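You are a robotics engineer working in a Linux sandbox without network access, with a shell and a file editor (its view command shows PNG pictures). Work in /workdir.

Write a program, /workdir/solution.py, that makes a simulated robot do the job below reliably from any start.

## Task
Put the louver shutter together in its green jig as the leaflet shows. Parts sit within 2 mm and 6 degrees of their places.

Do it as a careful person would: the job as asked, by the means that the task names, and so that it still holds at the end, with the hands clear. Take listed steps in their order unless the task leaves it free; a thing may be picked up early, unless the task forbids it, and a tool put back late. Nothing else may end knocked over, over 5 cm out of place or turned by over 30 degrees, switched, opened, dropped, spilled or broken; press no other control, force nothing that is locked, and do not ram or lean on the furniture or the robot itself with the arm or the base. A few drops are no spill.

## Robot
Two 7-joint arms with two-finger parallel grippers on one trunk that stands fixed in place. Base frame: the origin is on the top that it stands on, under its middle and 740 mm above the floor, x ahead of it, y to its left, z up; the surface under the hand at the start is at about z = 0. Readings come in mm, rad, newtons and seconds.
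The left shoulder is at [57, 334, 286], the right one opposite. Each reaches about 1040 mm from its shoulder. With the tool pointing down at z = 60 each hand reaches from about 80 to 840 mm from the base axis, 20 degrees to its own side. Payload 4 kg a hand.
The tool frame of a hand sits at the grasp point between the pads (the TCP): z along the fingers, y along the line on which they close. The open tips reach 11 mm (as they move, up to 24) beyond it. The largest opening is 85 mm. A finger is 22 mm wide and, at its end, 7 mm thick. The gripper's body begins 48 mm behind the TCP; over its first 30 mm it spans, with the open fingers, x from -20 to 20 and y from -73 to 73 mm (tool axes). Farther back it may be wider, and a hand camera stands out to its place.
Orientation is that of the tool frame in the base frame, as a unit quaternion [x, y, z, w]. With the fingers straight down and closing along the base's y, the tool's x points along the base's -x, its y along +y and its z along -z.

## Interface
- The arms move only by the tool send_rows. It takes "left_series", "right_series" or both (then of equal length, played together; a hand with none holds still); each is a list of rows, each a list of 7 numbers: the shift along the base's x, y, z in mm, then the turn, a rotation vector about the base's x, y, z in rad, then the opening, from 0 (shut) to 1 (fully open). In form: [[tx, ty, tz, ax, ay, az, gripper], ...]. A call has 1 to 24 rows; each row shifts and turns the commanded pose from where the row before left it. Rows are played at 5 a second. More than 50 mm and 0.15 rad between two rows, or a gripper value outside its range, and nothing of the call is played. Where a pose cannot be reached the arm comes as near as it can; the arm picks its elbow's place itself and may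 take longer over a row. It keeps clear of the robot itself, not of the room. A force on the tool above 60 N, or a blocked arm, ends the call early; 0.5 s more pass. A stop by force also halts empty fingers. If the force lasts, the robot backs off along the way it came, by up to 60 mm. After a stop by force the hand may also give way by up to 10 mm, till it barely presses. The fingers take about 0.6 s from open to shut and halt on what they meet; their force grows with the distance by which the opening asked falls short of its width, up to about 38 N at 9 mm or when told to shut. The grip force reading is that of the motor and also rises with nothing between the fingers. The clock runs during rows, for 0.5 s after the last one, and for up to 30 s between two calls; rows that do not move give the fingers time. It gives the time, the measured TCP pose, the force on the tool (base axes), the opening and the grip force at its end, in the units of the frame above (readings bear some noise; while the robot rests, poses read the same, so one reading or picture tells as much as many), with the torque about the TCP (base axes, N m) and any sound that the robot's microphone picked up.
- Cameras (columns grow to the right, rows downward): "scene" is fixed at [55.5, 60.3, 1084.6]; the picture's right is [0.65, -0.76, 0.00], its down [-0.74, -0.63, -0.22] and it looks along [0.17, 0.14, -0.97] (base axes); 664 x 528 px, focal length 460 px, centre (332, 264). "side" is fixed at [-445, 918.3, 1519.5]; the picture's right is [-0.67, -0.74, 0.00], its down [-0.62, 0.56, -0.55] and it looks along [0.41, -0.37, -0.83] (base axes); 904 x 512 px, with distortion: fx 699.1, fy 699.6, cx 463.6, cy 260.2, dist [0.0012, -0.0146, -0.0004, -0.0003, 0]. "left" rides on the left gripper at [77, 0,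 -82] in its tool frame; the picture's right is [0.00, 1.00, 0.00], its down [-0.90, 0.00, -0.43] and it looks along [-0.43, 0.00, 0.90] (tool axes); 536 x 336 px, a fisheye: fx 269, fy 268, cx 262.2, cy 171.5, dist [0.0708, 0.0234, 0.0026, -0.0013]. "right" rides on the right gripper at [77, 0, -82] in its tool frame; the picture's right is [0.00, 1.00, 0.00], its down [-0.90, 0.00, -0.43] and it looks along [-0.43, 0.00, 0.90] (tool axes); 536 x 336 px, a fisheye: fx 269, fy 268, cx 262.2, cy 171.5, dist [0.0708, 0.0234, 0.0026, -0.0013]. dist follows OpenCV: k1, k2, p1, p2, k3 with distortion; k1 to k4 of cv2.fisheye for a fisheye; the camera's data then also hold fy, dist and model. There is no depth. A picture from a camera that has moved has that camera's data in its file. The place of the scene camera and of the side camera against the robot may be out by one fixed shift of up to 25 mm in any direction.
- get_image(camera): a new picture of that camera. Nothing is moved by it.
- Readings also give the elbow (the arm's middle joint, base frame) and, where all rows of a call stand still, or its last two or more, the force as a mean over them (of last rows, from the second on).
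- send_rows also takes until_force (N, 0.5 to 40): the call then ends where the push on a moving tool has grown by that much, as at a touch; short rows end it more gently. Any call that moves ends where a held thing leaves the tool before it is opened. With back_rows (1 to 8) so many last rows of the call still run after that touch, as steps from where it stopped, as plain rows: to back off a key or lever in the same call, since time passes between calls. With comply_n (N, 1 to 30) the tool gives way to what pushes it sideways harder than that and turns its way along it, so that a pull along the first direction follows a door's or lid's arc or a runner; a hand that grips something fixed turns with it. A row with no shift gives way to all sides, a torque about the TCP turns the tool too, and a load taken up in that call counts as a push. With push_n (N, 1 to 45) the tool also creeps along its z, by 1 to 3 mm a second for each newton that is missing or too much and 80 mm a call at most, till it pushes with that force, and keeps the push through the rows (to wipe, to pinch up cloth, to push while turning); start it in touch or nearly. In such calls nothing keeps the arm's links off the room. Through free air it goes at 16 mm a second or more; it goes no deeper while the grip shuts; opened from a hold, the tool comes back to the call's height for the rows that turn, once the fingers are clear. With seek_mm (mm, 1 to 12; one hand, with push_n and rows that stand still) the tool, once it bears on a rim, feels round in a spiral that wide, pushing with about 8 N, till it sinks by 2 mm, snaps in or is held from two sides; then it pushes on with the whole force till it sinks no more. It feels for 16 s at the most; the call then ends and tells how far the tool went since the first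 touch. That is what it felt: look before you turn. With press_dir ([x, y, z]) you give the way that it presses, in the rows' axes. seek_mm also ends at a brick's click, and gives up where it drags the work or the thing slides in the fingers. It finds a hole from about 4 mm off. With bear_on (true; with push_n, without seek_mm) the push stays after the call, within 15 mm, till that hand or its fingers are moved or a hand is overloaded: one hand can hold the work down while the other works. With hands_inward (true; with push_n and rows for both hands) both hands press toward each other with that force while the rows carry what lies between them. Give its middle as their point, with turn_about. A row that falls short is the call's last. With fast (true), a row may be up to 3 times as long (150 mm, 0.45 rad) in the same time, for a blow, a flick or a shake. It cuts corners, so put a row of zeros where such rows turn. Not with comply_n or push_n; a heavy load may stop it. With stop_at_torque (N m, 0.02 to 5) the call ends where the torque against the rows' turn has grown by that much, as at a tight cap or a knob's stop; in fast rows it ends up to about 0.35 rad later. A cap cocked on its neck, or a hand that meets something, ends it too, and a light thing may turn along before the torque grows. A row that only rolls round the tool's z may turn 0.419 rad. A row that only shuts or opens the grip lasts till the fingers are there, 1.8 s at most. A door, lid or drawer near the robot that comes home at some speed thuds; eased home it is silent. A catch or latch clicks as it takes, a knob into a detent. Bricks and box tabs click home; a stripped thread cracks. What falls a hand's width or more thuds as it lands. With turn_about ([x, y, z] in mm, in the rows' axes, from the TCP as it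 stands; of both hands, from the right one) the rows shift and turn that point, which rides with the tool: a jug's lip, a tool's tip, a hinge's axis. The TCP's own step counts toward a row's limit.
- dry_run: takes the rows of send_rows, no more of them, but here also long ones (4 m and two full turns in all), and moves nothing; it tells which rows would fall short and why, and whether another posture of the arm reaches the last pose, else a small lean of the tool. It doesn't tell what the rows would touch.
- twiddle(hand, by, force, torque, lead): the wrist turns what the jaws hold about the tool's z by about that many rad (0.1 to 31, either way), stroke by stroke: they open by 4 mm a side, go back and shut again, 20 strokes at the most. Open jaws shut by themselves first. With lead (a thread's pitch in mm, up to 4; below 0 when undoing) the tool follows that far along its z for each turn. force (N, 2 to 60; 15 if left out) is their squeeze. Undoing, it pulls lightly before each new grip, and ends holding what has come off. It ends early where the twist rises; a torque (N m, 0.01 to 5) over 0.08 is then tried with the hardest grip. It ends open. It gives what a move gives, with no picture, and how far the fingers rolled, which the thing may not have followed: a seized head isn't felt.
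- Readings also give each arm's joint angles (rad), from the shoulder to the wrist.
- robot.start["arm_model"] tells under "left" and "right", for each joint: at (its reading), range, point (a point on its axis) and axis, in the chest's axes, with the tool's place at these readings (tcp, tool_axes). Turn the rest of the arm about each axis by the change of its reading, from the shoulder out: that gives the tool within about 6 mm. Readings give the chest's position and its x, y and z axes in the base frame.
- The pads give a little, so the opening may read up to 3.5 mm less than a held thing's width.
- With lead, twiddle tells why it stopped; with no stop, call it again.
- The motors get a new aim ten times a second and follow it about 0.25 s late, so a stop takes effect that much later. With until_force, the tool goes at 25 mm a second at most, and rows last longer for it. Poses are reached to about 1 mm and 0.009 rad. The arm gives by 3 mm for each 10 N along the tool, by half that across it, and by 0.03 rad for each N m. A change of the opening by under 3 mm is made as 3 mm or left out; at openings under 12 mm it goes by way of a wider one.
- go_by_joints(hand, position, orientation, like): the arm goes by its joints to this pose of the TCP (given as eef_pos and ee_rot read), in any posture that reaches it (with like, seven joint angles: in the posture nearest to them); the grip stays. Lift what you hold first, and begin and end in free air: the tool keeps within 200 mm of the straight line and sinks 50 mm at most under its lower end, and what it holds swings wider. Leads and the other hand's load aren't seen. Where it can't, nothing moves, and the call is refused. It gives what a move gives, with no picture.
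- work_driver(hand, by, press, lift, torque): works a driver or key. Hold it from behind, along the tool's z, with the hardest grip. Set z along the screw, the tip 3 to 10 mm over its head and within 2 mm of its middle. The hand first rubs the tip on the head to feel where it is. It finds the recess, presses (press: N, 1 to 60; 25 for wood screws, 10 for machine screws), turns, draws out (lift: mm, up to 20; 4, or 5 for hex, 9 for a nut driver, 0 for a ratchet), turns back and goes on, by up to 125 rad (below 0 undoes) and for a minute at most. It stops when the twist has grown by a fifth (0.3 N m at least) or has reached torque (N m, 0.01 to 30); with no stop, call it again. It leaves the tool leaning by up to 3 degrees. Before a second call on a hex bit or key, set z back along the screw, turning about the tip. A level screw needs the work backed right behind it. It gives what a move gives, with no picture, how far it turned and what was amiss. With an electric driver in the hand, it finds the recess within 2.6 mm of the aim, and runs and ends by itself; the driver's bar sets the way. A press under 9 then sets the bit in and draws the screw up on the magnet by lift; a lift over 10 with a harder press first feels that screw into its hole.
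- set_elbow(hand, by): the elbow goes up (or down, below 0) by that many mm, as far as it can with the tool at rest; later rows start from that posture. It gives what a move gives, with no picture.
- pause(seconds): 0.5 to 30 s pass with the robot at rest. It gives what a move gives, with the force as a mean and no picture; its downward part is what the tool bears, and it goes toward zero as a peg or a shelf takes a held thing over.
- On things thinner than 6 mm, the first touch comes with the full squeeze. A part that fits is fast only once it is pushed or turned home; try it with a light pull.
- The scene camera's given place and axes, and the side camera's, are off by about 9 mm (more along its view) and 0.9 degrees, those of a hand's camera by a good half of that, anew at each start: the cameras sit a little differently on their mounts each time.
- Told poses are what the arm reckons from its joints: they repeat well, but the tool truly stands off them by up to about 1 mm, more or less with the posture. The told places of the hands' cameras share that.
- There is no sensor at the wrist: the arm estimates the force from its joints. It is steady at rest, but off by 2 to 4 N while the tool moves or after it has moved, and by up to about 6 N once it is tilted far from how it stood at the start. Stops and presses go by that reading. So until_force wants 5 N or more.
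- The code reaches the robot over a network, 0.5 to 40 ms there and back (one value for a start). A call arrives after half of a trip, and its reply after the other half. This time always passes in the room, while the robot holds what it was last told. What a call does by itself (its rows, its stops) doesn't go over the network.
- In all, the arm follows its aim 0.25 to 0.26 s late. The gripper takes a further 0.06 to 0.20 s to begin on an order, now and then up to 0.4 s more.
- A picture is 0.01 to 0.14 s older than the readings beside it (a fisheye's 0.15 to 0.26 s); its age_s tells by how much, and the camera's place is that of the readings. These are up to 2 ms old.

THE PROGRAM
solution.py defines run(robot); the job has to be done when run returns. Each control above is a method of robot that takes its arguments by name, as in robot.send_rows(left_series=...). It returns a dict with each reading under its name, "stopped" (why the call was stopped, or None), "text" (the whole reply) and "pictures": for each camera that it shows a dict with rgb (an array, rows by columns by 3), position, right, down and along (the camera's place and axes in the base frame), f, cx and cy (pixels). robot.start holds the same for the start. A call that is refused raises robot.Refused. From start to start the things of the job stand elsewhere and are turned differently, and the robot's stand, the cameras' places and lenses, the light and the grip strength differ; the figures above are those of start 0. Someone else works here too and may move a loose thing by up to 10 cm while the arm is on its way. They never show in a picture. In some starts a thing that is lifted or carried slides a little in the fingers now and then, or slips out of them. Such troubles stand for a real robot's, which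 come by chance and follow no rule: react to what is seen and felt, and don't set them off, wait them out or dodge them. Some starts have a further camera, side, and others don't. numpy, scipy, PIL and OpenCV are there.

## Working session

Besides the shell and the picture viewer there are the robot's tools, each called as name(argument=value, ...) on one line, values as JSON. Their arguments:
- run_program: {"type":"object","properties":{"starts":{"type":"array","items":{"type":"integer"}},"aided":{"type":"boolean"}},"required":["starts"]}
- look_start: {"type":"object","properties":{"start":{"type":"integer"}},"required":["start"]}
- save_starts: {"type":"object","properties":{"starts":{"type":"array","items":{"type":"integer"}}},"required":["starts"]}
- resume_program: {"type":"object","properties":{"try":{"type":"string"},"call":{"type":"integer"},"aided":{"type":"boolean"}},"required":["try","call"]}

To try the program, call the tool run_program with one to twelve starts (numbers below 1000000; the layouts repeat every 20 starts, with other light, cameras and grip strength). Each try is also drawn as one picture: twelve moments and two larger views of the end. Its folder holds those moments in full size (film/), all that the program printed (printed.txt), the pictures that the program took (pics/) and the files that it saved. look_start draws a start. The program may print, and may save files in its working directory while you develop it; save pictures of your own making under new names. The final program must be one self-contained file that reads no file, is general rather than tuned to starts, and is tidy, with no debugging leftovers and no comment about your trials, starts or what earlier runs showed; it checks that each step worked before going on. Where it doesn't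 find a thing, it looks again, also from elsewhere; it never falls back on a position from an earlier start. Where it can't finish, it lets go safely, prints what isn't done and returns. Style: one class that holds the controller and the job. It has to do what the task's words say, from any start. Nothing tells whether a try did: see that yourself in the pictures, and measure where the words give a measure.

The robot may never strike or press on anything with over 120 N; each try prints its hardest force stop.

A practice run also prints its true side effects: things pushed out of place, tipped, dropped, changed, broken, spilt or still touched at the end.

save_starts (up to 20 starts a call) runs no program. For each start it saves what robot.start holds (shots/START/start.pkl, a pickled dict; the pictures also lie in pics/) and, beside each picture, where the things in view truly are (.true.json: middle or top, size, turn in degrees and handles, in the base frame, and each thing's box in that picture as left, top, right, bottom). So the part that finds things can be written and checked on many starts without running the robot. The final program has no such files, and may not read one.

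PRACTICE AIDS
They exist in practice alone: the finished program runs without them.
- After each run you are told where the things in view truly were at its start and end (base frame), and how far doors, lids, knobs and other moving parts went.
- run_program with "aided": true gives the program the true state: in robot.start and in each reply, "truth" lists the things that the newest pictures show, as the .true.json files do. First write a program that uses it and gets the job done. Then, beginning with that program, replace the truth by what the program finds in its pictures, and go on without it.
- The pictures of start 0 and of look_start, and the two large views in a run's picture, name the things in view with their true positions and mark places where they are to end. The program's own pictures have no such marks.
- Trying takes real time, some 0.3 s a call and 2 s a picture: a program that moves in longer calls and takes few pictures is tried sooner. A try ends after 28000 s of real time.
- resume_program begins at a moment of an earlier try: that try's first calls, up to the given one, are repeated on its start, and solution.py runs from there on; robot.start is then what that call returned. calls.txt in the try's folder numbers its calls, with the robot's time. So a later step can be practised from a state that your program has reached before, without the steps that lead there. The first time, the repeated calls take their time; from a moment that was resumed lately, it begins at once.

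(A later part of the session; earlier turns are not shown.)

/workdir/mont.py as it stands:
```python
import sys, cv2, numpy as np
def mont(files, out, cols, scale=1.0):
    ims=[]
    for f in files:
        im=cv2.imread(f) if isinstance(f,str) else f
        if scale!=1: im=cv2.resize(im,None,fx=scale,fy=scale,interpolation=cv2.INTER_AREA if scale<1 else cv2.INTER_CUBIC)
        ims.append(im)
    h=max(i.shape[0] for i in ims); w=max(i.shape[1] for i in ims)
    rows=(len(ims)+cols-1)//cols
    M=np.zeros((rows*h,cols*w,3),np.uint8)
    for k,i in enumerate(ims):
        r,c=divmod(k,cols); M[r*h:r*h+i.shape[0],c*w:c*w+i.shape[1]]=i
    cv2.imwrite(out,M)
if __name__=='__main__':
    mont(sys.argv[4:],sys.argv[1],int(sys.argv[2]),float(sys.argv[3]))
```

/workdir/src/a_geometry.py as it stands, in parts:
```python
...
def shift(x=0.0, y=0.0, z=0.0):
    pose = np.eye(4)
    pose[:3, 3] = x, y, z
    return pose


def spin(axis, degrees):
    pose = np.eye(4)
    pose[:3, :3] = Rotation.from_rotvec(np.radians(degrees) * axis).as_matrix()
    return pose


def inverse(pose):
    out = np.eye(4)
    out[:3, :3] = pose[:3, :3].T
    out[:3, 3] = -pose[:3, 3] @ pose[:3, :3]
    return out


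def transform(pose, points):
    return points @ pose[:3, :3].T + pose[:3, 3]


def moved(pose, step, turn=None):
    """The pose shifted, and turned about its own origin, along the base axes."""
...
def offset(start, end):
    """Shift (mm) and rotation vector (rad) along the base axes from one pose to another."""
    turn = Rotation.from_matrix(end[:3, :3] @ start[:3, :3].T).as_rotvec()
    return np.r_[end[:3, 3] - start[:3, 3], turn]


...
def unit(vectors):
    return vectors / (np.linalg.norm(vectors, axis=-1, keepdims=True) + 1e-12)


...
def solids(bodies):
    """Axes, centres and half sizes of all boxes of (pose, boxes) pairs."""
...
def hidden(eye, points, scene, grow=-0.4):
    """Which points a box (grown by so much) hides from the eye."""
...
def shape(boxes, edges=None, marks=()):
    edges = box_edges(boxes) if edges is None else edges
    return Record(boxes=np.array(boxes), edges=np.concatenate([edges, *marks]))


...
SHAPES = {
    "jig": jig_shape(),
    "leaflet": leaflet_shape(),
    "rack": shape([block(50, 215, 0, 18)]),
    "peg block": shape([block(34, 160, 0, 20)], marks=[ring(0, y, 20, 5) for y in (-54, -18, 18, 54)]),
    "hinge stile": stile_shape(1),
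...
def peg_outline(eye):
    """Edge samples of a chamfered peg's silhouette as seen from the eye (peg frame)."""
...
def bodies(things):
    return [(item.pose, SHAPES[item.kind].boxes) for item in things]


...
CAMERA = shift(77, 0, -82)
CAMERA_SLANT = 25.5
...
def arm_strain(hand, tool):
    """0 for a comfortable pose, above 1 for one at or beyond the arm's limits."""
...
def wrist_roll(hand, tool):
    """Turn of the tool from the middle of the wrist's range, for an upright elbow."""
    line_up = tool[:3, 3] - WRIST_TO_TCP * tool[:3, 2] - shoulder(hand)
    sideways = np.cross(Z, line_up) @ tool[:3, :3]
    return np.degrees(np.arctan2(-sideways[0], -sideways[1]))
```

```bash
cd /workdir; cat base0.py; echo ------; cat vis0.py; echo ------; cat meas.py; echo -----; cat solution.py
```

```text
import numpy as np, cv2, pickle, time
from scipy.spatial.transform import Rotation as Rot
DOWN=np.diag([-1.,1,-1])
def rz(d): return Rot.from_euler('z',d,degrees=True).as_matrix()
def ry(d): return Rot.from_euler('y',d,degrees=True).as_matrix()
def rx(d): return Rot.from_euler('x',d,degrees=True).as_matrix()
class B:
    def __init__(s,robot):
        s.r=robot; s.last=robot.start; s.g={'left':1.,'right':1.}; s.n=0; s.log=[]
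    def pose(s,h):
        return np.array(s.last[h+'_eef_pos'],float),Rot.from_quat(s.last[h+'_ee_rot']).as_matrix()
    def move(s,h,p,R=None,g=None,step=40,**kw):
        p0,R0=s.pose(h)
        R=R0 if R is None else R
        if g is not None: s.g[h]=g
        d=np.array(p)-p0; w=Rot.from_matrix(R@R0.T).as_rotvec()
        n=int(max(1,np.ceil(np.linalg.norm(d)/step),np.ceil(np.linalg.norm(w)/0.14)))
        rows=[[*map(float,d/n),*map(float,w/n),s.g[h]]]*n
        while rows:
            t=time.time()
            s.last=s.r.send_rows(**{h+'_series':rows[:24]},**kw); rows=rows[24:]
            if s.last['stopped']: print('STOP',s.last['stopped']); break
        p1,R1=s.pose(h)
        print('move',h,np.round(p,1),'err',np.round(p1-p,1),np.round(Rot.from_matrix(R1@R.T).as_rotvec(),4),'pics',list(s.last.get('pictures',{})),'dt %.1f'%(time.time()-t),'t',s.last['t'],s.last[h+'_ft_force'],s.last[h+'_joint angles'])
        return s.last
    def pic(s,cam,tag=''):
        r=s.r.get_image(camera=cam)
        s.log.append((tag,cam,r)); 
        pickle.dump(s.log,open('log.pkl','wb'))
        return r
    def camto(s,h,c,yaw,pitch):
        """camera at c, looking 'pitch' deg forward of straight down, heading yaw"""
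        R=rz(yaw)@ry(25.5-pitch)@DOWN
        return s.move(h,np.array(c)-R@np.array([77,0,-82.]),R)
------
import numpy as np, cv2, pickle
from types import SimpleNamespace as NS
from scipy.spatial.transform import Rotation as Rot
def mkview(p,hand=None):
    v=NS(rgb=p['rgb'],c0=np.array(p['position'],float),R0=np.array([p['right'],p['down'],p['along']],float).T,f=np.array([p['f'],p.get('fy',p['f'])]),pp=np.array([p['cx'],p['cy']]),k=p.get('dist'),hand=hand)
    u,_,vt=np.linalg.svd(v.R0); v.R0=u@vt
    v.R=v.R0; v.c=v.c0
    return v
def setm(v,m):
    v.R=v.R0@Rot.from_rotvec(m[3:]).as_matrix(); v.c=v.c0+v.R0@m[:3]
def proj(v,P):
    q=(P-v.c)@v.R
    r=np.hypot(q[...,0],q[...,1])+1e-9
    t=np.arctan2(r,q[...,2]); t2=t*t; k=v.k
    td=t*(1+t2*(k[0]+t2*(k[1]+t2*(k[2]+t2*k[3]))))
    return q[...,:2]*(td/r)[...,None]*v.f+v.pp
def ortho(v,x0,x1,y0,y1,z,s):
    X,Y=np.meshgrid(np.arange(x1,x0,-1/s),np.arange(y1,y0,-1/s),indexing='ij')
    uv=proj(v,np.stack([X,Y,np.full_like(X,z)],-1)).astype(np.float32)
    im=cv2.remap(v.rgb,uv[...,0],uv[...,1],cv2.INTER_CUBIC)[...,::-1].copy()
    return im
def grid(im,x0,x1,y0,y1,s,step=20):
    for x in range(int(np.ceil(x0/step))*step,int(x1),step):
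        r=int((x1-x)*s); cv2.line(im,(0,r),(12,r),(0,255,255),1); cv2.putText(im,str(x),(14,r+4),0,0.4,(0,255,255),1)
        for y in range(int(np.ceil(y0/step))*step,int(y1),step):
            cv2.circle(im,(int((y1-y)*s),r),1,(0,255,255),-1)
    for y in range(int(np.ceil(y0/step))*step,int(y1),step):
        c=int((y1-y)*s); cv2.putText(im,str(y),(c-10,12),0,0.4,(0,255,255),1)
    return im
def loadlog(f):
    return [mkview(r['pictures'][cam],cam) for tag,cam,r in pickle.load(open(f,'rb'))]
------
from vis0 import *
from scipy.optimize import least_squares
from scipy.ndimage import gaussian_filter1d
X,Y,Z=np.eye(3)
def seg(a,b,n1,n2,n):
    a=np.array(a,float);b=np.array(b,float); t=(np.arange(n)+.5)/n
    T=(b-a)/np.linalg.norm(b-a)
    return np.c_[a+(b-a)*t[:,None],np.tile(np.r_[T,n1,n2],(n,1))]
def rect(x0,x1,y0,y1,z,nx,ny,top=Z,m=1.5):
    return [seg((x0+m,y0,z),(x1-m,y0,z),top,-Y,nx),seg((x0+m,y1,z),(x1-m,y1,z),top,Y,nx),seg((x0,y0+m,z),(x0,y1-m,z),top,-X,ny),seg((x1,y0+m,z),(x1,y1-m,z),top,X,ny)]
def circ(c,r,n=12):
    a=np.arange(n)*2*np.pi/n; d=np.c_[np.cos(a),np.sin(a),0*a]
    return np.c_[np.array(c)+r*d,np.cross(Z,d),np.tile(Z,(n,1)),np.tile(Z,(n,1))]
def blocked(c,P,boxes):
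    out=np.zeros(len(P),bool); d=P-c; d=np.where(abs(d)<1e-9,1e-9,d)
    for lo,hi in boxes:
        a=(np.array(lo)+.4-c)/d; b=(np.array(hi)-.4-c)/d
        t0=np.minimum(a,b).max(1); t1=np.maximum(a,b).min(1)
        out|=(t0<t1)&(t0<1)&(t1>0)
    return out
def fingermask(hand):
    m=np.zeros((336,536),np.uint8)
    if hand=='left': pl=[[(140,228),(168,228),(176,265),(150,336),(0,336),(10,300),(90,290)],[(358,228),(390,228),(445,295),(520,300),(536,336),(385,336),(350,262)]]
    else: pl=[[(128,205),(158,205),(170,245),(130,336),(0,336),(0,275),(75,270)],[(364,205),(400,205),(460,270),(536,280),(536,336),(400,336),(356,245)]]
    for p in pl: cv2.fillPoly(m,[np.array(p)],1)
    return m>0
def search(v,uv,nr,rng,sig=0.9):
    s=np.arange(-rng-3,rng+3.01,.5); tg=np.c_[-nr[:,1],nr[:,0]]
    img=v.rgb.astype(np.float32); prof=0
    for o in (-1.5,-.5,.5,1.5):
        g=(uv[:,None]+nr[:,None]*s[None,:,None]+o*tg[:,None]).astype(np.float32)
        prof=prof+cv2.remap(img,g[...,0],g[...,1],cv2.INTER_LINEAR,borderMode=cv2.BORDER_REPLICATE)/4
    d=gaussian_filter1d(prof,sig*2,axis=1,order=1)*2
    lum=d.mean(2); m=np.sqrt(lum**2+4*((d-lum[...,None])**2).sum(2))
    pk=np.zeros_like(m,bool); pk[:,1:-1]=(m[:,1:-1]>=m[:,:-2])&(m[:,1:-1]>m[:,2:]); pk&=abs(s)<=rng
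    sc=np.where(pk,m*np.exp(-.5*(s/(rng*.7))**2),0); i=sc.argmax(1).clip(1,len(s)-2); k=np.arange(len(uv))
    a,b,c=m[k,i-1],m[k,i],m[k,i+1]
    off=s[i]+.25*(a-c)/np.minimum(a-2*b+c,-1e-6)
    return off,np.where(sc.max(1)>0,b,0)
def fit(V,model,p0,free,mounts,fitmount=True,rngs=(10,6,4,3,2,2),dev=(0.4,0.0015),devs=None,thr=4):
    p=dict(p0); hands=sorted({v.hand for v in V}) if fitmount else []
    devs=np.zeros((len(V),6)) if devs is None else devs
    def unpack(x):
        p.update(zip(free,x)); k=len(free)
        for h in hands: mounts[h]=x[k:k+6]; k+=6
        D=x[k:].reshape(-1,6)
        for v,d in zip(V,D): setm(v,mounts[v.hand]+d*np.repeat(dev,3))
        return D
    x=np.r_[[p[k] for k in free],np.ravel([mounts[h] for h in hands]),devs.ravel()]
    def world():
        E,boxes=model(p); R=Rot.from_euler('z',p['yaw'],degrees=True).as_matrix(); t=np.array([p['x'],p['y'],p['z']])
        return E,boxes,R,t
    for rng in rngs:
        unpack(x); E,boxes,R,t=world(); P=E[:,:3]@R.T+t; obs=[]
        for v in V:
            cl=(v.c-t)@R; d=cl-E[:,:3]; d/=np.linalg.norm(d,axis=1)[:,None]
            f1=(d*E[:,6:9]).sum(1); f2=(d*E[:,9:12]).sum(1)
            ok=(np.maximum(f1,f2)>.12)&~blocked(cl,E[:,:3],boxes)
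            uv=proj(v,P); tg=proj(v,P+.1*E[:,3:6]@R.T)-uv; tg/=np.linalg.norm(tg,axis=1)[:,None]+1e-9
            ok&=(uv>4).all(1)&(uv<[531,331]).all(1)
            ok[ok]&=~fingermask(v.hand)[uv[ok,1].astype(int),uv[ok,0].astype(int)]
            i=np.flatnonzero(ok); nr=np.c_[-tg[i,1],tg[i,0]]
            if len(i)==0: obs.append((i,uv[i],nr,np.zeros(0))); continue
            dd=uv[i][:,None]-uv[i][None]; dn=abs((dd*nr[:,None]).sum(2)); dt=abs((dd*tg[i][:,None]).sum(2))
            far=np.linalg.norm(np.cross(E[i,None,:3]-E[None,i,:3],E[i,None,3:6]),axis=2)>1.9
            keep=~((dn<3)&(dt<6)&far&(abs(tg[i]@tg[i].T)>.95)).any(1); i=i[keep]; nr=nr[keep]
            if len(i)==0: obs.append((i,uv[i],nr,np.zeros(0))); continue
            off,m=search(v,uv[i],nr,rng); g=m>thr
            obs.append((i[g],uv[i[g]]+off[g,None]*nr[g],nr[g],np.minimum(m[g]/10,1)))
        def res(x,raw=False):
            D=unpack(x); E,_,R,t=world(); P=E[:,:3]@R.T+t
            r=[((proj(v,P[i])-q)*n).sum(1) for v,(i,q,n,w) in zip(V,obs)]
            if raw: return r
            r=np.concatenate([a*o[3] for a,o in zip(r,obs)]); c=rng/5
            r=np.sign(r)*c*np.sqrt(np.log1p((r/c)**2))
            return np.r_[r,D.ravel()*1.0,(x[:len(free)]-[p0[k] for k in free])*.05]
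        x=least_squares(res,x,x_scale='jac',max_nfev=8).x
        r=np.concatenate(res(x,True)); print(rng,len(r),'med %.3f'%np.median(abs(r)))
    D=unpack(x); E,_,R,t=world()
    for v,o in zip(V,obs): v.pts=proj(v,E[o[0],:3]@R.T+t); v.obs=o[1]
    return p,D
def draw(v,s=3):
    im=cv2.resize(v.rgb[...,::-1],None,fx=s,fy=s,interpolation=cv2.INTER_CUBIC)
    for a in v.pts: cv2.circle(im,tuple(np.round((a+.5)*s-.5).astype(int)),1,(0,255,255),-1)
    return im
def jig(p):
    h=p['h']; E=rect(-p['W'],p['W'],-p['L'],p['L'],h,24,34)+rect(-p['pw'],p['pw'],-p['pl'],p['pl'],h+p['ph'],12,20)
    B=[((-p['W'],-p['L'],0),(p['W'],p['L'],h))]
    for sx in (-1,1):
        for sy in (-1,1):
            for xs,ys in (((p['a0'],p['a1']),(p['a2'],p['a3'])),((p['b0'],p['b1']),(p['b2'],p['b3']))):
                x0,x1=sorted(sx*np.array(xs)); y0,y1=sorted(sy*np.array(ys))
                n=(3,7) if x1-x0<20 else (7,3)
                E+=rect(x0,x1,y0,y1,h+p['bh'],*n)+rect(x0,x1,y0,y1,h,*n,top=-Z); B.append(((x0,y0,h-1),(x1,y1,h+p['bh'])))
    for sy in (-1,1): E.append(circ((0,sy*p['sy'],h),p['sr'],8))
    return np.concatenate(E),B
JIG=dict(x=340,y=19,z=0,yaw=0,h=10,W=119,L=172,pw=60,pl=100,ph=2,a0=96,a1=110,a2=116,a3=150,b0=66,b1=96,b2=151,b3=165,bh=10,sy=162,sr=4)
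def stile(p,side=1):
    L,w,H,h,l=p['L'],p['w'],p['H'],p['h'],p['l']; E=[]; S=side*Y
    E+=[seg((-l+1,-side*w,H),(l-1,-side*w,H),Z,-S,24),seg((-L+1,w,0),(L-1,w,0),-Z,Y,24),seg((-L+1,-w,0),(L-1,-w,0),-Z,-Y,24)]
    for s in (-1,1):
        E+=[seg((s*l,-w+1,H),(s*l,w-1,H),Z,s*X,8),seg((s*L,-w+1,h),(s*L,w-1,h),Z,s*X,8),seg((s*L,-w+1,0),(s*L,w-1,0),-Z,s*X,8),circ((s*p['hx'],0,h),p['hr'],16)]
        for q in (-1,1):
            E+=[seg((s*(l+2),q*w,h),(s*(L-1),q*w,h),Z,q*Y,8),seg((s*L,q*w,1),(s*L,q*w,h-1),s*X,q*Y,3),seg((s*l,q*w,h+1),(s*l,q*w,H-1),s*X,q*Y,3)]
    tn=np.tan(np.radians(p['ang'])); a=p['sw']/2
    for k in range(-3,4):
        c=p['s0']+k*p['pitch']; yb=side*(w-p['sd'])
        E+=[seg((c-a,yb+side,H),(c-a,side*(w-1),H),Z,Z,3),seg((c+a,yb+side,H),(c+a,side*(w-1),H),Z,Z,3),seg((c-a+1,yb,H),(c+a-1,yb,H),Z,Z,3)]
        if k<3: E.append(seg((c+a+1,side*w,H),(c-a-1+p['pitch'],side*w,H),Z,S,4))
        for e in (-a,a): E.append(seg((c+e-2*tn,side*w,H-2),(c+e-17*tn,side*w,H-17),S,S,5))
    return np.concatenate(E),[((-L,-w,0),(L,w,h)),((-l,-w,0),(l,w,H))]
STILE=dict(z=0,L=150,w=17,H=28,h=14,l=110,hx=130,hr=5,ang=40,sw=8.5,s0=10.7,pitch=29,sd=8)
def rail(p):
    L,w,H,h,l=p['L'],p['w'],p['H'],p['h'],p['l']
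    E=rect(-L,L,-w,w,H,24,8)+rect(-l,l,-w,w,0,16,8,top=-Z)
    for s in (-1,1):
        E+=[circ((s*p['hx'],0,H),p['hr'],16),seg((s*L,-w+1,h),(s*L,w-1,h),-Z,s*X,8)]
        for q in (-1,1):
            E+=[seg((s*(l+2),q*w,h),(s*(L-1),q*w,h),-Z,q*Y,8),seg((s*L,q*w,h+1),(s*L,q*w,H-1),s*X,q*Y,3),seg((s*l,q*w,1),(s*l,q*w,h-1),s*X,q*Y,3)]
    return np.concatenate(E),[((-L,-w,h),(L,w,H)),((-l,-w,0),(l,w,H))]
RAIL=dict(z=0,L=95,w=20,H=28,h=14,l=61,hx=78,hr=5)
def cover(p):
    L,w,H=p['L'],p['w'],p['H']
    E=rect(-L,L,-w,w,H,30,8)+rect(-L,L,-w,w,0,30,8,top=-Z)+[circ((s*p['hx'],0,H),p['hr'],16) for s in (-1,1)]
    return np.concatenate(E),[((-L,-w,0),(L,w,H))]
COVER=dict(z=0,L=150,w=17,H=9,hx=130,hr=5)
def rack(p):
    E=[];B=[]
    for k in range(-3,4):
        c=k*p['pitch']; E+=rect(-p['L'],p['L'],c-p['t'],c+p['t'],p['H'],16,2,m=1)+rect(-p['L'],p['L'],c-p['t'],c+p['t'],p['b'],16,2,top=-Z,m=1)
        B.append(((-p['L'],c-p['t'],p['b']),(p['L'],c+p['t'],p['H'])))
    E+=rect(-p['rw'],p['rw'],-p['rl'],p['rl'],p['rh'],8,50); B.append(((-p['rw'],-p['rl'],0),(p['rw'],p['rl'],p['rh'])))
    return np.concatenate(E),B
RACK=dict(z=0,pitch=28,L=68.5,t=3,H=35,b=9,rw=25,rl=105,rh=18)
-----
import numpy as np, cv2, pickle, time
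from scipy.spatial.transform import Rotation as Rot
DOWN=np.diag([-1.,1,-1])
def rz(d): return Rot.from_euler('z',d,degrees=True).as_matrix()
def ry(d): return Rot.from_euler('y',d,degrees=True).as_matrix()
def rx(d): return Rot.from_euler('x',d,degrees=True).as_matrix()
class B:
    def __init__(s,robot):
        s.r=robot; s.last=robot.start; s.g={'left':1.,'right':1.}; s.n=0; s.log=[]
    def pose(s,h):
        return np.array(s.last[h+'_eef_pos'],float),Rot.from_quat(s.last[h+'_ee_rot']).as_matrix()
    def move(s,h,p,R=None,g=None,step=40,**kw):
        p0,R0=s.pose(h)
        R=R0 if R is None else R
        if g is not None: s.g[h]=g
        d=np.array(p)-p0; w=Rot.from_matrix(R@R0.T).as_rotvec()
        n=int(max(1,np.ceil(np.linalg.norm(d)/step),np.ceil(np.linalg.norm(w)/0.14)))
        rows=[[*map(float,d/n),*map(float,w/n),s.g[h]]]*n
        while rows:
            t=time.time()
            s.last=s.r.send_rows(**{h+'_series':rows[:24]},**kw); rows=rows[24:]
            if s.last['stopped']: print('STOP',s.last['stopped']); break
        p1,R1=s.pose(h)
        print('move',h,np.round(p,1),'err',np.round(p1-p,1),np.round(Rot.from_matrix(R1@R.T).as_rotvec(),4),'pics',list(s.last.get('pictures',{})),'dt %.1f'%(time.time()-t),'t',s.last['t'],s.last[h+'_ft_force'],s.last[h+'_joint angles'])
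        return s.last
    def pic(s,cam,tag=''):
        r=s.r.get_image(camera=cam)
        s.log.append((tag,cam,r)); 
        pickle.dump(s.log,open('log.pkl','wb'))
        return r
    def camto(s,h,c,yaw,pitch):
        """camera at c, looking 'pitch' deg forward of straight down, heading yaw"""
        R=rz(yaw)@ry(25.5-pitch)@DOWN
        return s.move(h,np.array(c)-R@np.array([77,0,-82.]),R)
def run(robot):
    b=B(robot)
    def still(h,g=None):
        if g is not None: b.g[h]=g
        b.last=robot.send_rows(**{h+'_series':[[0,0,0,0,0,0,b.g[h]]]*3})
    def pic(h,tag):
        b.pic(h,tag); b.log[-1][2]['read']={k:v for k,v in b.last.items() if k!='truth'}
    def shot(h,c,yaw,pitch,tag):
        b.camto(h,c,yaw,pitch); still(h); pic(h,tag)
    b.move('right',[400,-400,300],DOWN)
    for c,y,p in [([330,20,330],0,0),([330,140,250],-45,10),([330,-100,250],45,10),([330,-130,200],90,25),([450,20,450],0,20),([480,250,450],0,10),([450,-60,250],0,15),([500,140,170],0,0),([440,140,140],0,30)]:
        shot('left',c,y,p,'cal')
    b.move('left',[400,400,300],DOWN)
    for c,y,p in [([330,20,330],0,0),([330,140,250],-45,10),([330,-100,250],45,10),([330,130,200],-90,25),([560,-330,430],0,10),([580,-330,300],30,20)]:
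        shot('right',c,y,p,'cal')
    b.move('right',[350,-100,220],rz(-90)@DOWN)
    R=rz(-90)@ry(25.5-80)@DOWN
    p=np.array([350,230,330])-R@np.array([77,0,-82.])
    try:
        b.last=robot.go_by_joints(hand='left',position=list(p),orientation=list(Rot.from_matrix(R).as_quat())); print(b.last['text'])
    except robot.Refused as e: print('refused',e)
    for g in (1,.55,.15,0):
        still('right',g); still('right'); pic('left','grip'); pic('right','own')
    b.move('right',[350,-100,220],rz(-180)@DOWN); still('right'); pic('left','grip')
    b.move('right',[350,-100,220],rz(0)@DOWN@np.eye(3)) if 0 else None
    b.move('right',[200,-100,40],rz(-180)@DOWN)
    for g in (0,.15,.4,.55,.8,1):
        still('right',g); still('right')
        b.last=robot.send_rows(right_series=[[0,0,-1.5,0,0,0,g]]*24,until_force=6); r=b.last
        print('touch',g,r['right_width'],r['right_eef_pos'],r['right_ft_force'],r['stopped'],r['t'])
        if g==0: print(r['text'])
        still('right'); r=b.last; print('   after',r['right_eef_pos'],r['right_ft_force'])
        b.last=r=robot.send_rows(right_series=[[0,0,15,0,0,0,g]]); print('   +15',r['right_eef_pos'],r['right_ft_force'])
    pickle.dump(b.log,open('log.pkl','wb'))
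```

View /workdir/start0/pics/000_scene.png

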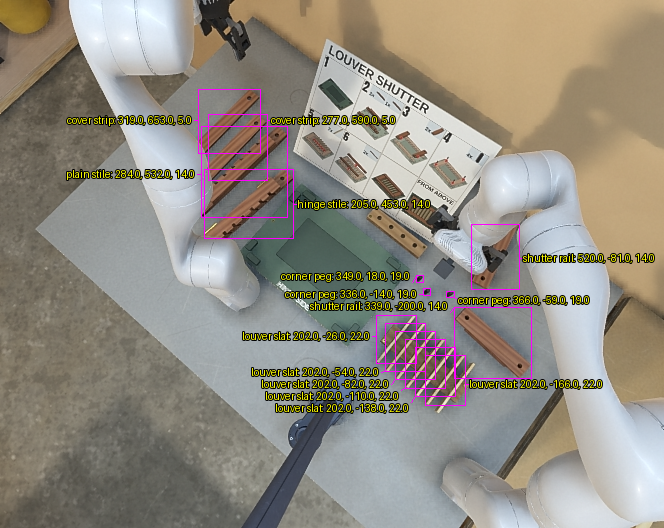

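View /workdir/start0/pics/000_side.png

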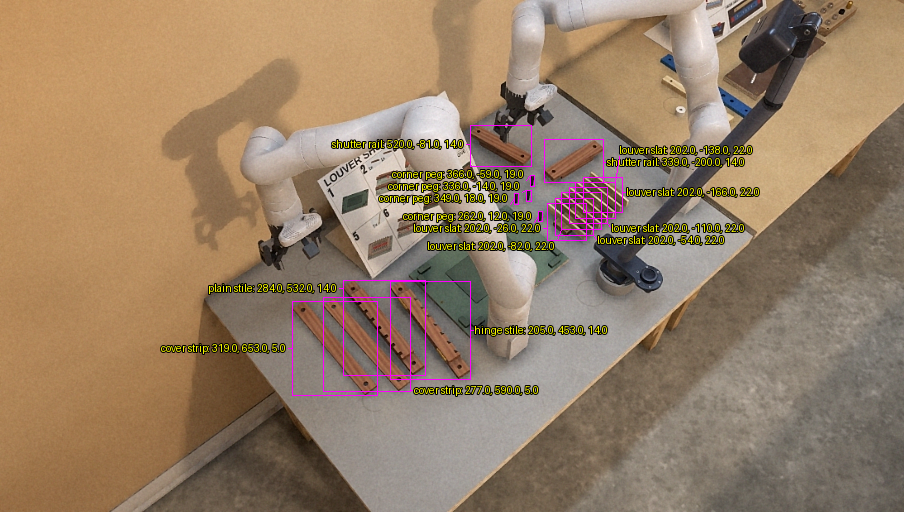

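```bash
cd /workdir; python3 - <<'E'
import json,pickle
t=json.load(open('shots/0/pics/000_scene.true.json')) if __import__('os').path.exists('shots/0/pics/000_scene.true.json') else None
import os
print(os.listdir('shots/0'),os.listdir('shots/0/pics'))
print(json.dumps(t)[:5000])
s=pickle.load(open('shots/0/start.pkl','rb'))
print(s.keys()); print(s['arm_model']); print({k:(v if k!='rgb' else v.shape) for k,v in s['pictures']['left'].items()})
E
```

```text
['start.pkl', 'pics'] ['000_scene.png', '000_left.json', '000_left.png', '000_side.true.json', '000_scene.json', '000_scene.true.json', '000_right.true.json', '000_right.png', '000_left.true.json', '000_side.json', '000_right.json', '000_side.png']
{"time_s": 0.0, "things": [{"name": "hinge stile", "centre": [205.0, 453.0, 14.0], "size": [300.0, 40.0, 28.0], "yaw": 174.0, "tilt": 0, "foot_top_z": [0.0, 28.0], "box": [204, 169, 293, 238]}, {"name": "plain stile", "centre": [284.0, 532.0, 14.0], "size": [300.0, 34.0, 28.0], "yaw": 177.0, "tilt": 0, "foot_top_z": [0.0, 28.0], "box": [201, 126, 287, 217]}, {"name": "shutter rail", "centre": [339.0, -200.0, 14.0], "size": [40.0, 190.0, 28.0], "yaw": 176.0, "tilt": 0, "foot_top_z": [0.0, 28.0], "box": [454, 307, 531, 378]}, {"name": "cover strip", "centre": [277.0, 590.0, 5.0], "size": [300.0, 34.0, 9.0], "yaw": 0.0, "tilt": 0, "foot_top_z": [0.0, 9.0], "box": [208, 114, 267, 180]}, {"name": "shutter rail", "centre": [520.0, -81.0, 14.0], "size": [40.0, 190.0, 28.0], "yaw": -79.0, "tilt": 0, "foot_top_z": [0.0, 28.0], "box": [471, 224, 519, 289]}, {"name": "cover strip", "centre": [319.0, 653.0, 5.0], "size": [300.0, 34.0, 9.0], "yaw": 0.0, "tilt": 0, "foot_top_z": [0.0, 9.0], "box": [198, 89, 260, 153]}, {"name": "corner peg", "centre": [336.0, -14.0, 19.0], "size": [10.0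, 10.0, 38.0], "yaw": 83.0, "tilt": 0, "foot_top_z": [0.0, 38.0], "box": [423, 288, 430, 295]}, {"name": "corner peg", "centre": [262.0, 12.0, 19.0], "size": [10.0, 10.0, 38.0], "yaw": 154.0, "tilt": 0, "foot_top_z": [0.0, 38.0]}, {"name": "corner peg", "centre": [366.0, -59.0, 19.0], "size": [10.0, 10.0, 38.0], "yaw": 104.0, "tilt": 0, "foot_top_z": [0.0, 38.0], "box": [446, 291, 454, 297]}, {"name": "corner peg", "centre": [349.0, 18.0, 19.0], "size": [10.0, 10.0, 38.0], "yaw": -73.0, "tilt": 0, "foot_top_z": [0.0, 38.0], "box": [416, 275, 423, 282]}, {"name": "louver slat", "centre": [202.0, -26.0, 22.0], "size": [26.0, 137.0, 6.0], "yaw": -90.0, "tilt": 90, "foot_top_z": [9.0, 35.0], "box": [376, 315, 416, 363]}, {"name": "louver slat", "centre": [202.0, -54.0, 22.0], "size": [26.0, 137.0, 6.0], "yaw": -90.0, "tilt": 90, "foot_top_z": [9.0, 35.0], "box": [385, 323, 425, 371]}, {"name": "louver slat", "centre": [202.0, -82.0, 22.0], "size": [26.0, 137.0, 6.0], "yaw": -90.0, "tilt": 90, "foot_top_z": [9.0, 35.0], "box": [395, 331, 435, 379]}, {"name": "louver slat", "centre": [202.0, -110.0, 22.0], "size": [26.0, 137.0, 6.0], "yaw": -90.0, "tilt": 90, "foot_top_z": [9.0, 35.0], "box": [405, 339, 445, 388]}, {"name": "louver slat", "centre": [202.0, -138.0, 22.0], "size": [26.0, 137.0, 6.0], "yaw": -90.0, "tilt": 90, "foot_top_z": [9.0, 35.0], "box": [415, 347, 455, 396]}, {"name": "louver slat", "centre": [202.0, -166.0, 22.0], "size": [26.0, 137.0, 6.0], "yaw": -90.0, "tilt": 90, "foot_top_z": [9.0, 35.0], "box": [425, 355, 465, 405]}]}
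dict_keys(['stopped', 'text', 't', 'left_eef_pos', 'left_ee_rot', 'left_ft_force', 'left_torque', 'left_width', 'left_grip_force', 'left_joint angles', 'left_elbow', 'right_eef_pos', 'right_ee_rot', 'right_ft_force', 'right_torque', 'right_width', 'right_grip_force', 'right_joint angles', 'right_elbow', 'chest position', 'chest axes', 'pictures', 'arm_model'])
{'left': {'at': [-0.58975, 0.3906, 0.17139, 1.47079, -0.06667, 1.28439, -2.37469], 'range': [[-3.05433, 3.05433], [-2.19911, 2.19911], [-3.05433, 3.05433], [0.03491, 2.53073], [-3.05433, 3.05433], [-2.04204, 2.04204], [-3.05433, 3.05433]], 'point': [[60.0, 330.0, -128.3], [57.0, 334.5, 0.0], [120.0, 384.3, 194.6], [190.9, 424.2, 388.7], [339.2, 558.4, 329.7], [412.5, 628.9, 300.0], [412.7, 629.1, 132.5]], 'axis': [[0.0, 0.0, -1.0], [-0.5561, 0.8311, 0.0], [0.3164, 0.2117, 0.9247], [-0.679, 0.7312, 0.0649], [0.6907, 0.6663, -0.281], [-0.6941, 0.7199, 0.001], [0.0005, 0.0018, -1.0]], 'slides': [False, False, False, False, False, False, False], 'tcp': [412.8, 629.3, -9.5], 'tool_axes': [[-1.0, -0.0002, -0.0005], [-0.0002, 1.0, 0.0018], [0.0005, 0.0018, -1.0]]}, 'right': {'at': [0.80564, 0.40492, -0.01117, 1.50884, 0.00454, 1.22627, 2.32443], 'range': [[-3.05433, 3.05433], [-2.19911, 2.19911], [-3.05433, 3.05433], [0.03491, 2.53073], [-3.05433, 3.05433], [-2.04204, 2.04204], [-3.05433, 3.05433]], 'point': [[60.0, -330.0, -128.3], [63.9, -333.7, 0.0], [125.9, -278.4, 193.4], [178.7, -214.2, 386.8], [308.3, -66.7, 316.7], [376.4, 6.2, 281.1], [376.4, 6.6, 113.6]], 'axis': [[0.0, 0.0, 1.0], [-0.7212, 0.6927, 0.0], [-0.2729, -0.2842, -0.9191], [-0.7283, 0.6852, 0.0044], [-0.6442, -0.6869, 0.3363], [-0.7294, 0.6841, 0.0002], [-0.0009, -0.0013, 1.0]], 'slides': [False, False, False, False, False, False, False], 'tcp': [376.6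, 6.7, -28.4], 'tool_axes': [[-1.0, -0.0002, -0.0009], [-0.0002, 1.0, 0.0013], [0.0009, 0.0013, -1.0]]}}
{'position': array([335.7, 629.5, 358.1]), 'right': array([0.001 , 1.    , 0.0041]), 'down': array([ 0.9027, -0.0026,  0.4302]), 'along': array([ 0.4302,  0.0033, -0.9027]), 'f': 269.0, 'cx': 262.2, 'cy': 171.5, 'fy': 268.0, 'dist': array([ 0.0708,  0.0234,  0.0026, -0.0013]), 'model': 'fisheye', 'age_s': 0.183, 'rgb': (336, 536, 3)}
```

```bash
cd /workdir; cat > src/b_vision.py <<'E'


# ---------------------------------------------------------------- measuring in pictures

def make_view(picture, mount, screens):
    """A hand camera's picture; `screens` are the robot's own bodies in front of it."""
    told = shift(*picture["position"])
    axes = np.c_[picture["right"], picture["down"], picture["along"]]
    told[:3, :3] = Rotation.from_matrix(axes).as_matrix()
    view = Record(rgb=picture["rgb"].astype(np.float32), told=told, mount=mount,
                  drift=Record(pose=np.eye(4)), screens=screens, dist=list(picture["dist"]),
                  focal=np.array([picture["f"], picture["fy"]]),
                  centre=np.array([picture["cx"], picture["cy"]]))
    mask_screens(view)
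    return view


def camera(view):
    return view.told @ view.mount.pose @ view.drift.pose


def fisheye(view, angles):
    return angles * np.polyval(view.dist[::-1] + [1], angles ** 2)


def project(view, points):
    local = transform(inverse(camera(view)), points)
    radius = np.hypot(local[..., 0], local[..., 1]) + 1e-9
    angles = np.minimum(np.arctan2(radius, local[..., 2]), 1.5)
    return local[..., :2] * (fisheye(view, angles) / radius)[..., None] * view.focal + view.centre


def mask_screens(view, step=4):
    """Note in the view which pixels show the room, and not one of its screens."""
    height, width = view.rgb.shape[:2]
    pixels = np.stack(np.meshgrid(np.arange(0, width, step), np.arange(0, height, step)), -1)
    flat = (pixels.reshape(-1, 2) + (step - 1) / 2 - view.centre) / view.focal
    table = np.linspace(0, 1.5, 60)
    angles = np.interp(np.linalg.norm(flat, axis=1), fisheye(view, table), table)
    rays = np.c_[unit(flat) * np.sin(angles)[:, None], np.cos(angles)] @ camera(view)[:3, :3].T
    eye = camera(view)[:3, 3]
    ends = eye + rays * (eye[2] / np.maximum(-rays[:, 2:], 0.2))
    covered = hidden(eye, ends, solids(view.screens), grow=1.5).reshape(pixels.shape[:2])
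    view.clear = cv2.resize((~covered).astype(np.float32), (width, height))
    view.clear[:3] = view.clear[-3:] = view.clear[:, :3] = view.clear[:, -3:] = 0


def sample(image, pixels):
    """Values of the image at a grid of pixels; zero outside."""
    return cv2.remap(image, pixels.astype(np.float32), None, cv2.INTER_LINEAR)


def visible_edges(view, item, scene):
    """Edge samples of the thing that the view shows apart from their neighbours."""
    eye = camera(view)[:3, 3]
    own_eye = transform(inverse(item.pose), eye)
    edges = peg_outline(own_eye) if item.kind == "peg" else SHAPES[item.kind].edges
    sight = own_eye - edges[:, :3]
    distance = np.linalg.norm(sight, axis=1, keepdims=True)
    facing = (edges[:, 6:12].reshape(-1, 2, 3) @ sight[..., None])[..., 0] / distance
    breadth = facing * edges[:, 12:14] * view.focal[0] / distance
    blurred_crease = (facing.min(1) > 0) & (breadth.min(1) < 3)
    points = transform(item.pose, edges[:, :3])
    usable = (facing.max(1) > 0.12) & ~blurred_crease
    usable &= sample(view.clear, project(view, points)[None])[0] > 0.99
    usable[usable] = ~hidden(eye, points[usable], scene)
    return edges[usable]


def match_edges(view, item, scene, reach):
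    """For each visible edge sample, the picture's edge within `reach` pixels across it."""
    edges = visible_edges(view, item, scene)
    if len(edges) < 3:
        return None
    points = transform(item.pose, edges[:, :3])
    pixels = project(view, points)
    along = unit(project(view, points + 0.1 * edges[:, 3:6] @ item.pose[:3, :3].T) - pixels)
    across = along[:, ::-1] * [-1, 1]
    steps = np.arange(-reach - 3, reach + 3.01, 0.5)
    lines = pixels[:, None] + across[:, None] * steps[:, None]
    lines = np.clip([lines + side * along[:, None] for side in (-1.5, -0.5, 0.5, 1.5)],
                    0, np.array(view.rgb.shape[1::-1]) - 1)
    profiles = np.mean([sample(view.rgb, grid) for grid in lines], axis=0)
    slopes = 2 * gaussian_filter1d(profiles, 1.8, axis=1, order=1)
    light = slopes.mean(2)
    strength = np.sqrt(light ** 2 + 4 * ((slopes - light[..., None]) ** 2).sum(2))
    peaks = (strength == maximum_filter(strength, (1, 3))) & (np.abs(steps) <= reach)
    best = (peaks * strength * np.exp(-(steps / reach) ** 2)).argmax(1).clip(1, len(steps) - 2)
    rows = np.arange(len(edges))
    before, peak, after = (strength[rows, best + k] for k in (-1, 0, 1))
    bend = np.minimum(before - 2 * peak + after, -1e-6)
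    error = steps[best] + np.clip(0.25 * (before - after) / bend, -0.5, 0.5)
    weights = np.where(peaks[rows, best] & (peak > 4), np.minimum(peak / 10, 1), 0)
    return Record(view=view, item=item, points=edges[:, :3], across=across, error=error,
                  pixels=pixels + error[:, None] * across, weights=weights)


def match_all(views, items, others, reach):
    scene = solids(bodies(items + [other for other in others if all(other is not i for i in items)]))
    matches = (match_edges(view, item, scene, reach) for view in views for item in items)
    return [match for match in matches if match]


def unknown(owner, shifts, turns, axes=np.eye(3)):
    """A pose to be fitted, with its spread (mm and degrees) along the given axes."""
    both = np.kron(np.eye(2), axes)
    spread = np.r_[np.ones(3) * shifts, np.radians(np.ones(3) * turns)]
    return Record(owner=owner, prior=owner.pose, precision=both @ np.diag(spread ** -2) @ both.T)


def sensitivity(match, unknowns):
    """Errors of the matched samples in pixels, and their change with each unknown."""
    view, item = match.view, match.item
    points = transform(item.pose, match.points)
    probes = project(view, points + 0.01 * np.vstack([np.zeros(3), np.eye(3)])[:, None])
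    errors = ((probes - match.pixels) * match.across).sum(2)
    slope = (errors[1:] - errors[0]).T / 0.01
    pose = camera(view)
    by_item = np.c_[slope, np.cross(points - item.pose[:3, 3], slope)]
    by_camera = -np.c_[slope @ pose[:3, :3], np.cross(points - pose[:3, 3], slope) @ pose[:3, :3]]
    columns = [by_item * (u.owner is item) + by_camera * (u.owner is view.mount or u.owner is view.drift)
               for u in unknowns]
    return errors[0], np.hstack(columns)


def fit(views, items, others, unknowns, reaches):
    """Adjust the unknown poses till the edges of the items lie on those of the pictures."""
    for reach in reaches:
        matches = match_all(views, items, others, reach)
        for _ in range(3):
            normal = block_diag(*[u.precision for u in unknowns])
            pull = np.concatenate([u.precision @ offset(u.owner.pose, u.prior) for u in unknowns])
            for match in matches:
                errors, change = sensitivity(match, unknowns)
                weighted = change.T * match.weights / (1 + (4 * errors / reach) ** 2)
                normal += weighted @ change
                pull -= weighted @ errors
            for u, step in zip(unknowns, np.linalg.solve(normal, pull).reshape(-1, 6)):
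                u.owner.pose = moved(u.owner.pose, step[:3], step[3:])


def evidence(views, item, others):
    """The share of the thing's visible edges that the pictures confirm."""
    votes = [m.weights * np.exp(-(m.error / 1.2) ** 2) for m in match_all(views, [item], others, 2)]
    return sum(vote.sum() for vote in votes) / (sum(len(vote) for vote in votes) + 5)
E
sed -i 's/^from scipy.ndimage import/from scipy.linalg import block_diag\nfrom scipy.ndimage import/' src/a_geometry.py
python3 - <<'E'
import pickle,numpy as np
exec(open('/workdir/src/a_geometry.py').read())
for f in ['006_start3']:
    for tag,cam,r in pickle.load(open(f'/workdir/runs/{f}/log.pkl','rb')):
        p=r['pictures'][cam]; rd=r['read']
        T=shift(*rd[cam+'_eef_pos']); T[:3,:3]=Rotation.from_quat(rd[cam+'_ee_rot']).as_matrix()
        C=shift(*p['position']); C[:3,:3]=Rotation.from_matrix(np.c_[p['right'],p['down'],p['along']]).as_matrix()
        N=CAMERA@spin(Y,-CAMERA_SLANT)@spin(Z,90)
        print(cam,np.round(offset(N,inverse(T)@C),4), round(wrist_roll(cam,T)), np.degrees(rd[cam+'_joint angles']).round(0), round(arm_strain(cam,T),2))
E
```

```text
left [ 0.0373 -0.4736  0.1152 -0.0015  0.      0.0024] 147 [ 14.  42. -40.  76.   6.  87. 129.] 0
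left [-0.1695  0.0586  0.2187  0.     -0.      0.0022] -173 [  9.  40. -46.  96.  27.  73. 160.] 0
left [ 0.0996 -0.3669  0.5182 -0.001  -0.0006  0.0037] 93 [ 25.  38. -29.  90.   3.  55.  86.] 0
left [ 0.1677 -0.5335 -0.0156 -0.0019  0.0014  0.0017] 35 [50. 34. -6. 98.  4. 47. 32.] 0
left [-0.4604 -0.2483  0.0224 -0.      0.0016  0.0022] 147 [ 23.  42. -28.  38.  16. 107. 138.] 0.74
left [-9.420e-02 -3.096e-01  4.974e-01 -2.000e-04  9.000e-04  1.800e-03] 172 [ -3.  38. -28.  49.  12. 110. 162.] 0.88
left [-9.490e-02 -6.307e-01  2.190e-02 -1.000e-04  1.400e-03  8.000e-04] 143 [ 28.  56. -27.  51.  14.  85. 133.] 0.43
left [ 0.0534 -0.2779  0.3585 -0.0013 -0.0006  0.0031] 164 [  6.  62. -26.  60.  13.  85. 152.] 0.18
left [-0.1736 -0.1484  0.3548  0.0013  0.0004  0.0027] 156 [  8.  43. -25.  97.  28.  42. 133.] 0
right [-2.2640e-01 -4.0460e-01  1.8367e+00  6.0000e-04 -1.3000e-03  2.0000e-03] -144 [ 13.  51. -57.  70.  19.  91. 116.] 0.01
right [-4.9590e-01 -6.5990e-01  1.4396e+00 -2.0000e-04  2.0000e-04  1.7000e-03] -90 [ 22.  45. -43.  84.  16.  58.  73.] 0
right [ 4.6100e-01 -2.4540e-01  1.5499e+00 -7.0000e-04  9.0000e-04  1.2000e-03] 177 [  8.  50. -62.  91.  38.  81. 148.] 0
right [-6.7200e-01 -2.2800e-01  1.7658e+00  1.2000e-03 -1.0000e-04  2.4000e-03] -36 [ 39.  36. -23.  98.  17.  49.  21.] 0
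right [-1.792e-01 -6.837e-01  1.610e+00 -3.000e-04  1.100e-03  2.300e-03] -178 [ -2.  51. -10.  27.   7. 118. 175.] 1.27
right [ 4.8740e-01 -4.6340e-01  1.7001e+00  1.3000e-03  4.0000e-04  2.5000e-03] 155 [-19.  63. -78.  55.  61. 101. 175.] 0.29
left [-0.5506  0.1557  0.6986  0.0027 -0.0007  0.0021] -77 [ -8.   5.   0. 120. -56.  76. -56.] 0
right [-6.8470e-01 -2.4290e-01  1.6056e+00  8.0000e-04 -5.0000e-04  2.4000e-03] -52 [ -5.  24. -59. 106.  24.  63.  27.] 0
left [-5.506e-01  1.557e-01  6.986e-01  2.600e-03 -6.000e-04  2.100e-03] -77 [ -8.   5.   0. 120. -56.  76. -56.] 0
right [-6.8470e-01 -2.4290e-01  1.6056e+00  8.0000e-04 -5.0000e-04  2.4000e-03] -52 [ -5.  24. -59. 106.  24.  63.  27.] 0
left [-5.506e-01  1.557e-01  6.986e-01  2.600e-03 -6.000e-04  2.100e-03] -77 [ -8.   5.   0. 120. -56.  76. -56.] 0
right [-7.8470e-01 -2.4320e-01  1.6055e+00  8.0000e-04 -5.0000e-04  2.4000e-03] -52 [ -5.  24. -59. 106.  24.  63.  27.] 0
left [-5.506e-01  1.557e-01  6.986e-01  2.700e-03 -6.000e-04  2.100e-03] -77 [ -8.   5.   0. 120. -56.  76. -56.] 0
right [-7.8470e-01 -2.4320e-01  1.6055e+00  8.0000e-04 -6.0000e-04  2.4000e-03] -52 [ -5.  24. -59. 106.  24.  63.  27.] 0
left [-0.5506  0.1557  0.6986  0.0026 -0.0007  0.0021] -77 [ -8.   5.   0. 120. -56.  76. -56.] 0
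```

```bash
cd /workdir; ls runs/006_start3 runs/006_start3/pics | head -30; head -12 runs/006_start3/calls.txt; python3 - <<'E'
import pickle,numpy as np
for s in range(40):
    r=pickle.load(open(f'/workdir/shots/{s}/start.pkl','rb'))
    if s%3==0: print(s,r['left_eef_pos'],r['left_ee_rot'],r['left_joint angles'][6],r['right_eef_pos'],r['right_ee_rot'],r['right_joint angles'][6])
E
python3 mont.py v/a.png 2 1 $(ls runs/006_start3/pics/*left.png | sed -n '2p;5p;7p;9p')
```

```text
runs/006_start3:
calls.txt
film
film.png
log.pkl
pics
printed.txt
solution.py

runs/006_start3/pics:
000_left.json
000_left.png
000_right.json
000_right.png
000_scene.json
000_scene.png
000_side.json
000_side.png
004_left.json
004_left.png
008_left.json
008_left.png
012_left.json
012_left.png
015_left.json
015_left.png
019_left.json
019_left.png
022_left.json
022_left.png
1 1.6 s send_rows
2 3.6 s send_rows
3 4.7 s send_rows
4 4.7 s get_image
5 6.5 s send_rows
6 7.6 s send_rows
7 7.6 s get_image
8 10.5 s send_rows
9 11.6 s send_rows
10 11.6 s get_image
11 13.3 s send_rows
12 14.5 s send_rows
0 [412.4, 629.5, 276.0] [0.0, 1.0, 0.001, 0.0] -2.375 [376.7, 7.0, 257.4] [0.0, 1.0, 0.001, 0.001] 2.325
3 [496.3, 220.5, 250.1] [0.0, 1.0, 0.001, 0.0] 2.628 [487.5, -240.9, 293.4] [0.0, 1.0, 0.0, 0.001] 2.498
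6 [441.5, 128.8, 310.2] [-0.001, 1.0, 0.0, 0.0] 2.395 [413.0, -202.3, 336.8] [0.0, 1.0, 0.0, -0.001] 2.409
9 [444.8, 433.5, 241.4] [-0.002, 1.0, 0.001, 0.001] -2.494 [375.7, 3.8, 243.0] [0.0, 1.0, 0.001, 0.0] 2.311
12 [397.3, 485.1, 316.6] [-0.001, 1.0, 0.0, 0.0] -2.613 [376.4, 1.4, 290.6] [0.0, 1.0, 0.0, 0.0] 2.32
15 [451.4, 85.9, 322.8] [-0.001, 1.0, 0.0, 0.0] 2.452 [459.8, -289.3, 279.7] [-0.001, 1.0, 0.001, 0.001] 2.342
18 [431.2, 160.7, 247.7] [0.001, 1.0, 0.0, 0.001] 2.459 [458.7, -293.1, 326.3] [0.0, 1.0, 0.0, 0.001] 2.454
21 [493.6, 466.5, 323.4] [0.0, 1.0, 0.0, 0.0] -2.459 [373.0, -50.1, 288.2] [0.0, 1.0, -0.001, 0.002] 2.36
24 [509.3, 365.2, 247.0] [0.0, 1.0, -0.001, 0.0] -2.51 [372.2, -56.7, 319.8] [0.0, 1.0, 0.0, -0.001] 2.367
27 [432.6, 153.7, 247.3] [0.0, 1.0, 0.0, 0.001] 2.457 [459.7, -290.2, 347.6] [0.0, 1.0, 0.0, 0.001] 2.52
30 [480.9, 253.6, 313.3] [-0.001, 1.0, 0.0, -0.001] 2.67 [443.9, -121.1, 271.9] [0.0, 1.0, 0.001, 0.001] 2.419
33 [443.8, 119.5, 301.9] [0.0, 1.0, 0.0, 0.0] 2.403 [508.4, -283.6, 243.8] [0.0, 1.0, 0.0, 0.0] 2.58
36 [418.3, 191.3, 346.6] [0.0, 1.0, 0.0, 0.0] 2.688 [442.6, -126.5, 258.2] [0.001, 1.0, 0.0, 0.001] 2.407
39 [435.3, 147.4, 259.0] [0.001, 1.0, -0.001, 0.0] 2.395 [413.0, -201.6, 333.5] [-0.001, 1.0, -0.001, 0.0] 2.405
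```

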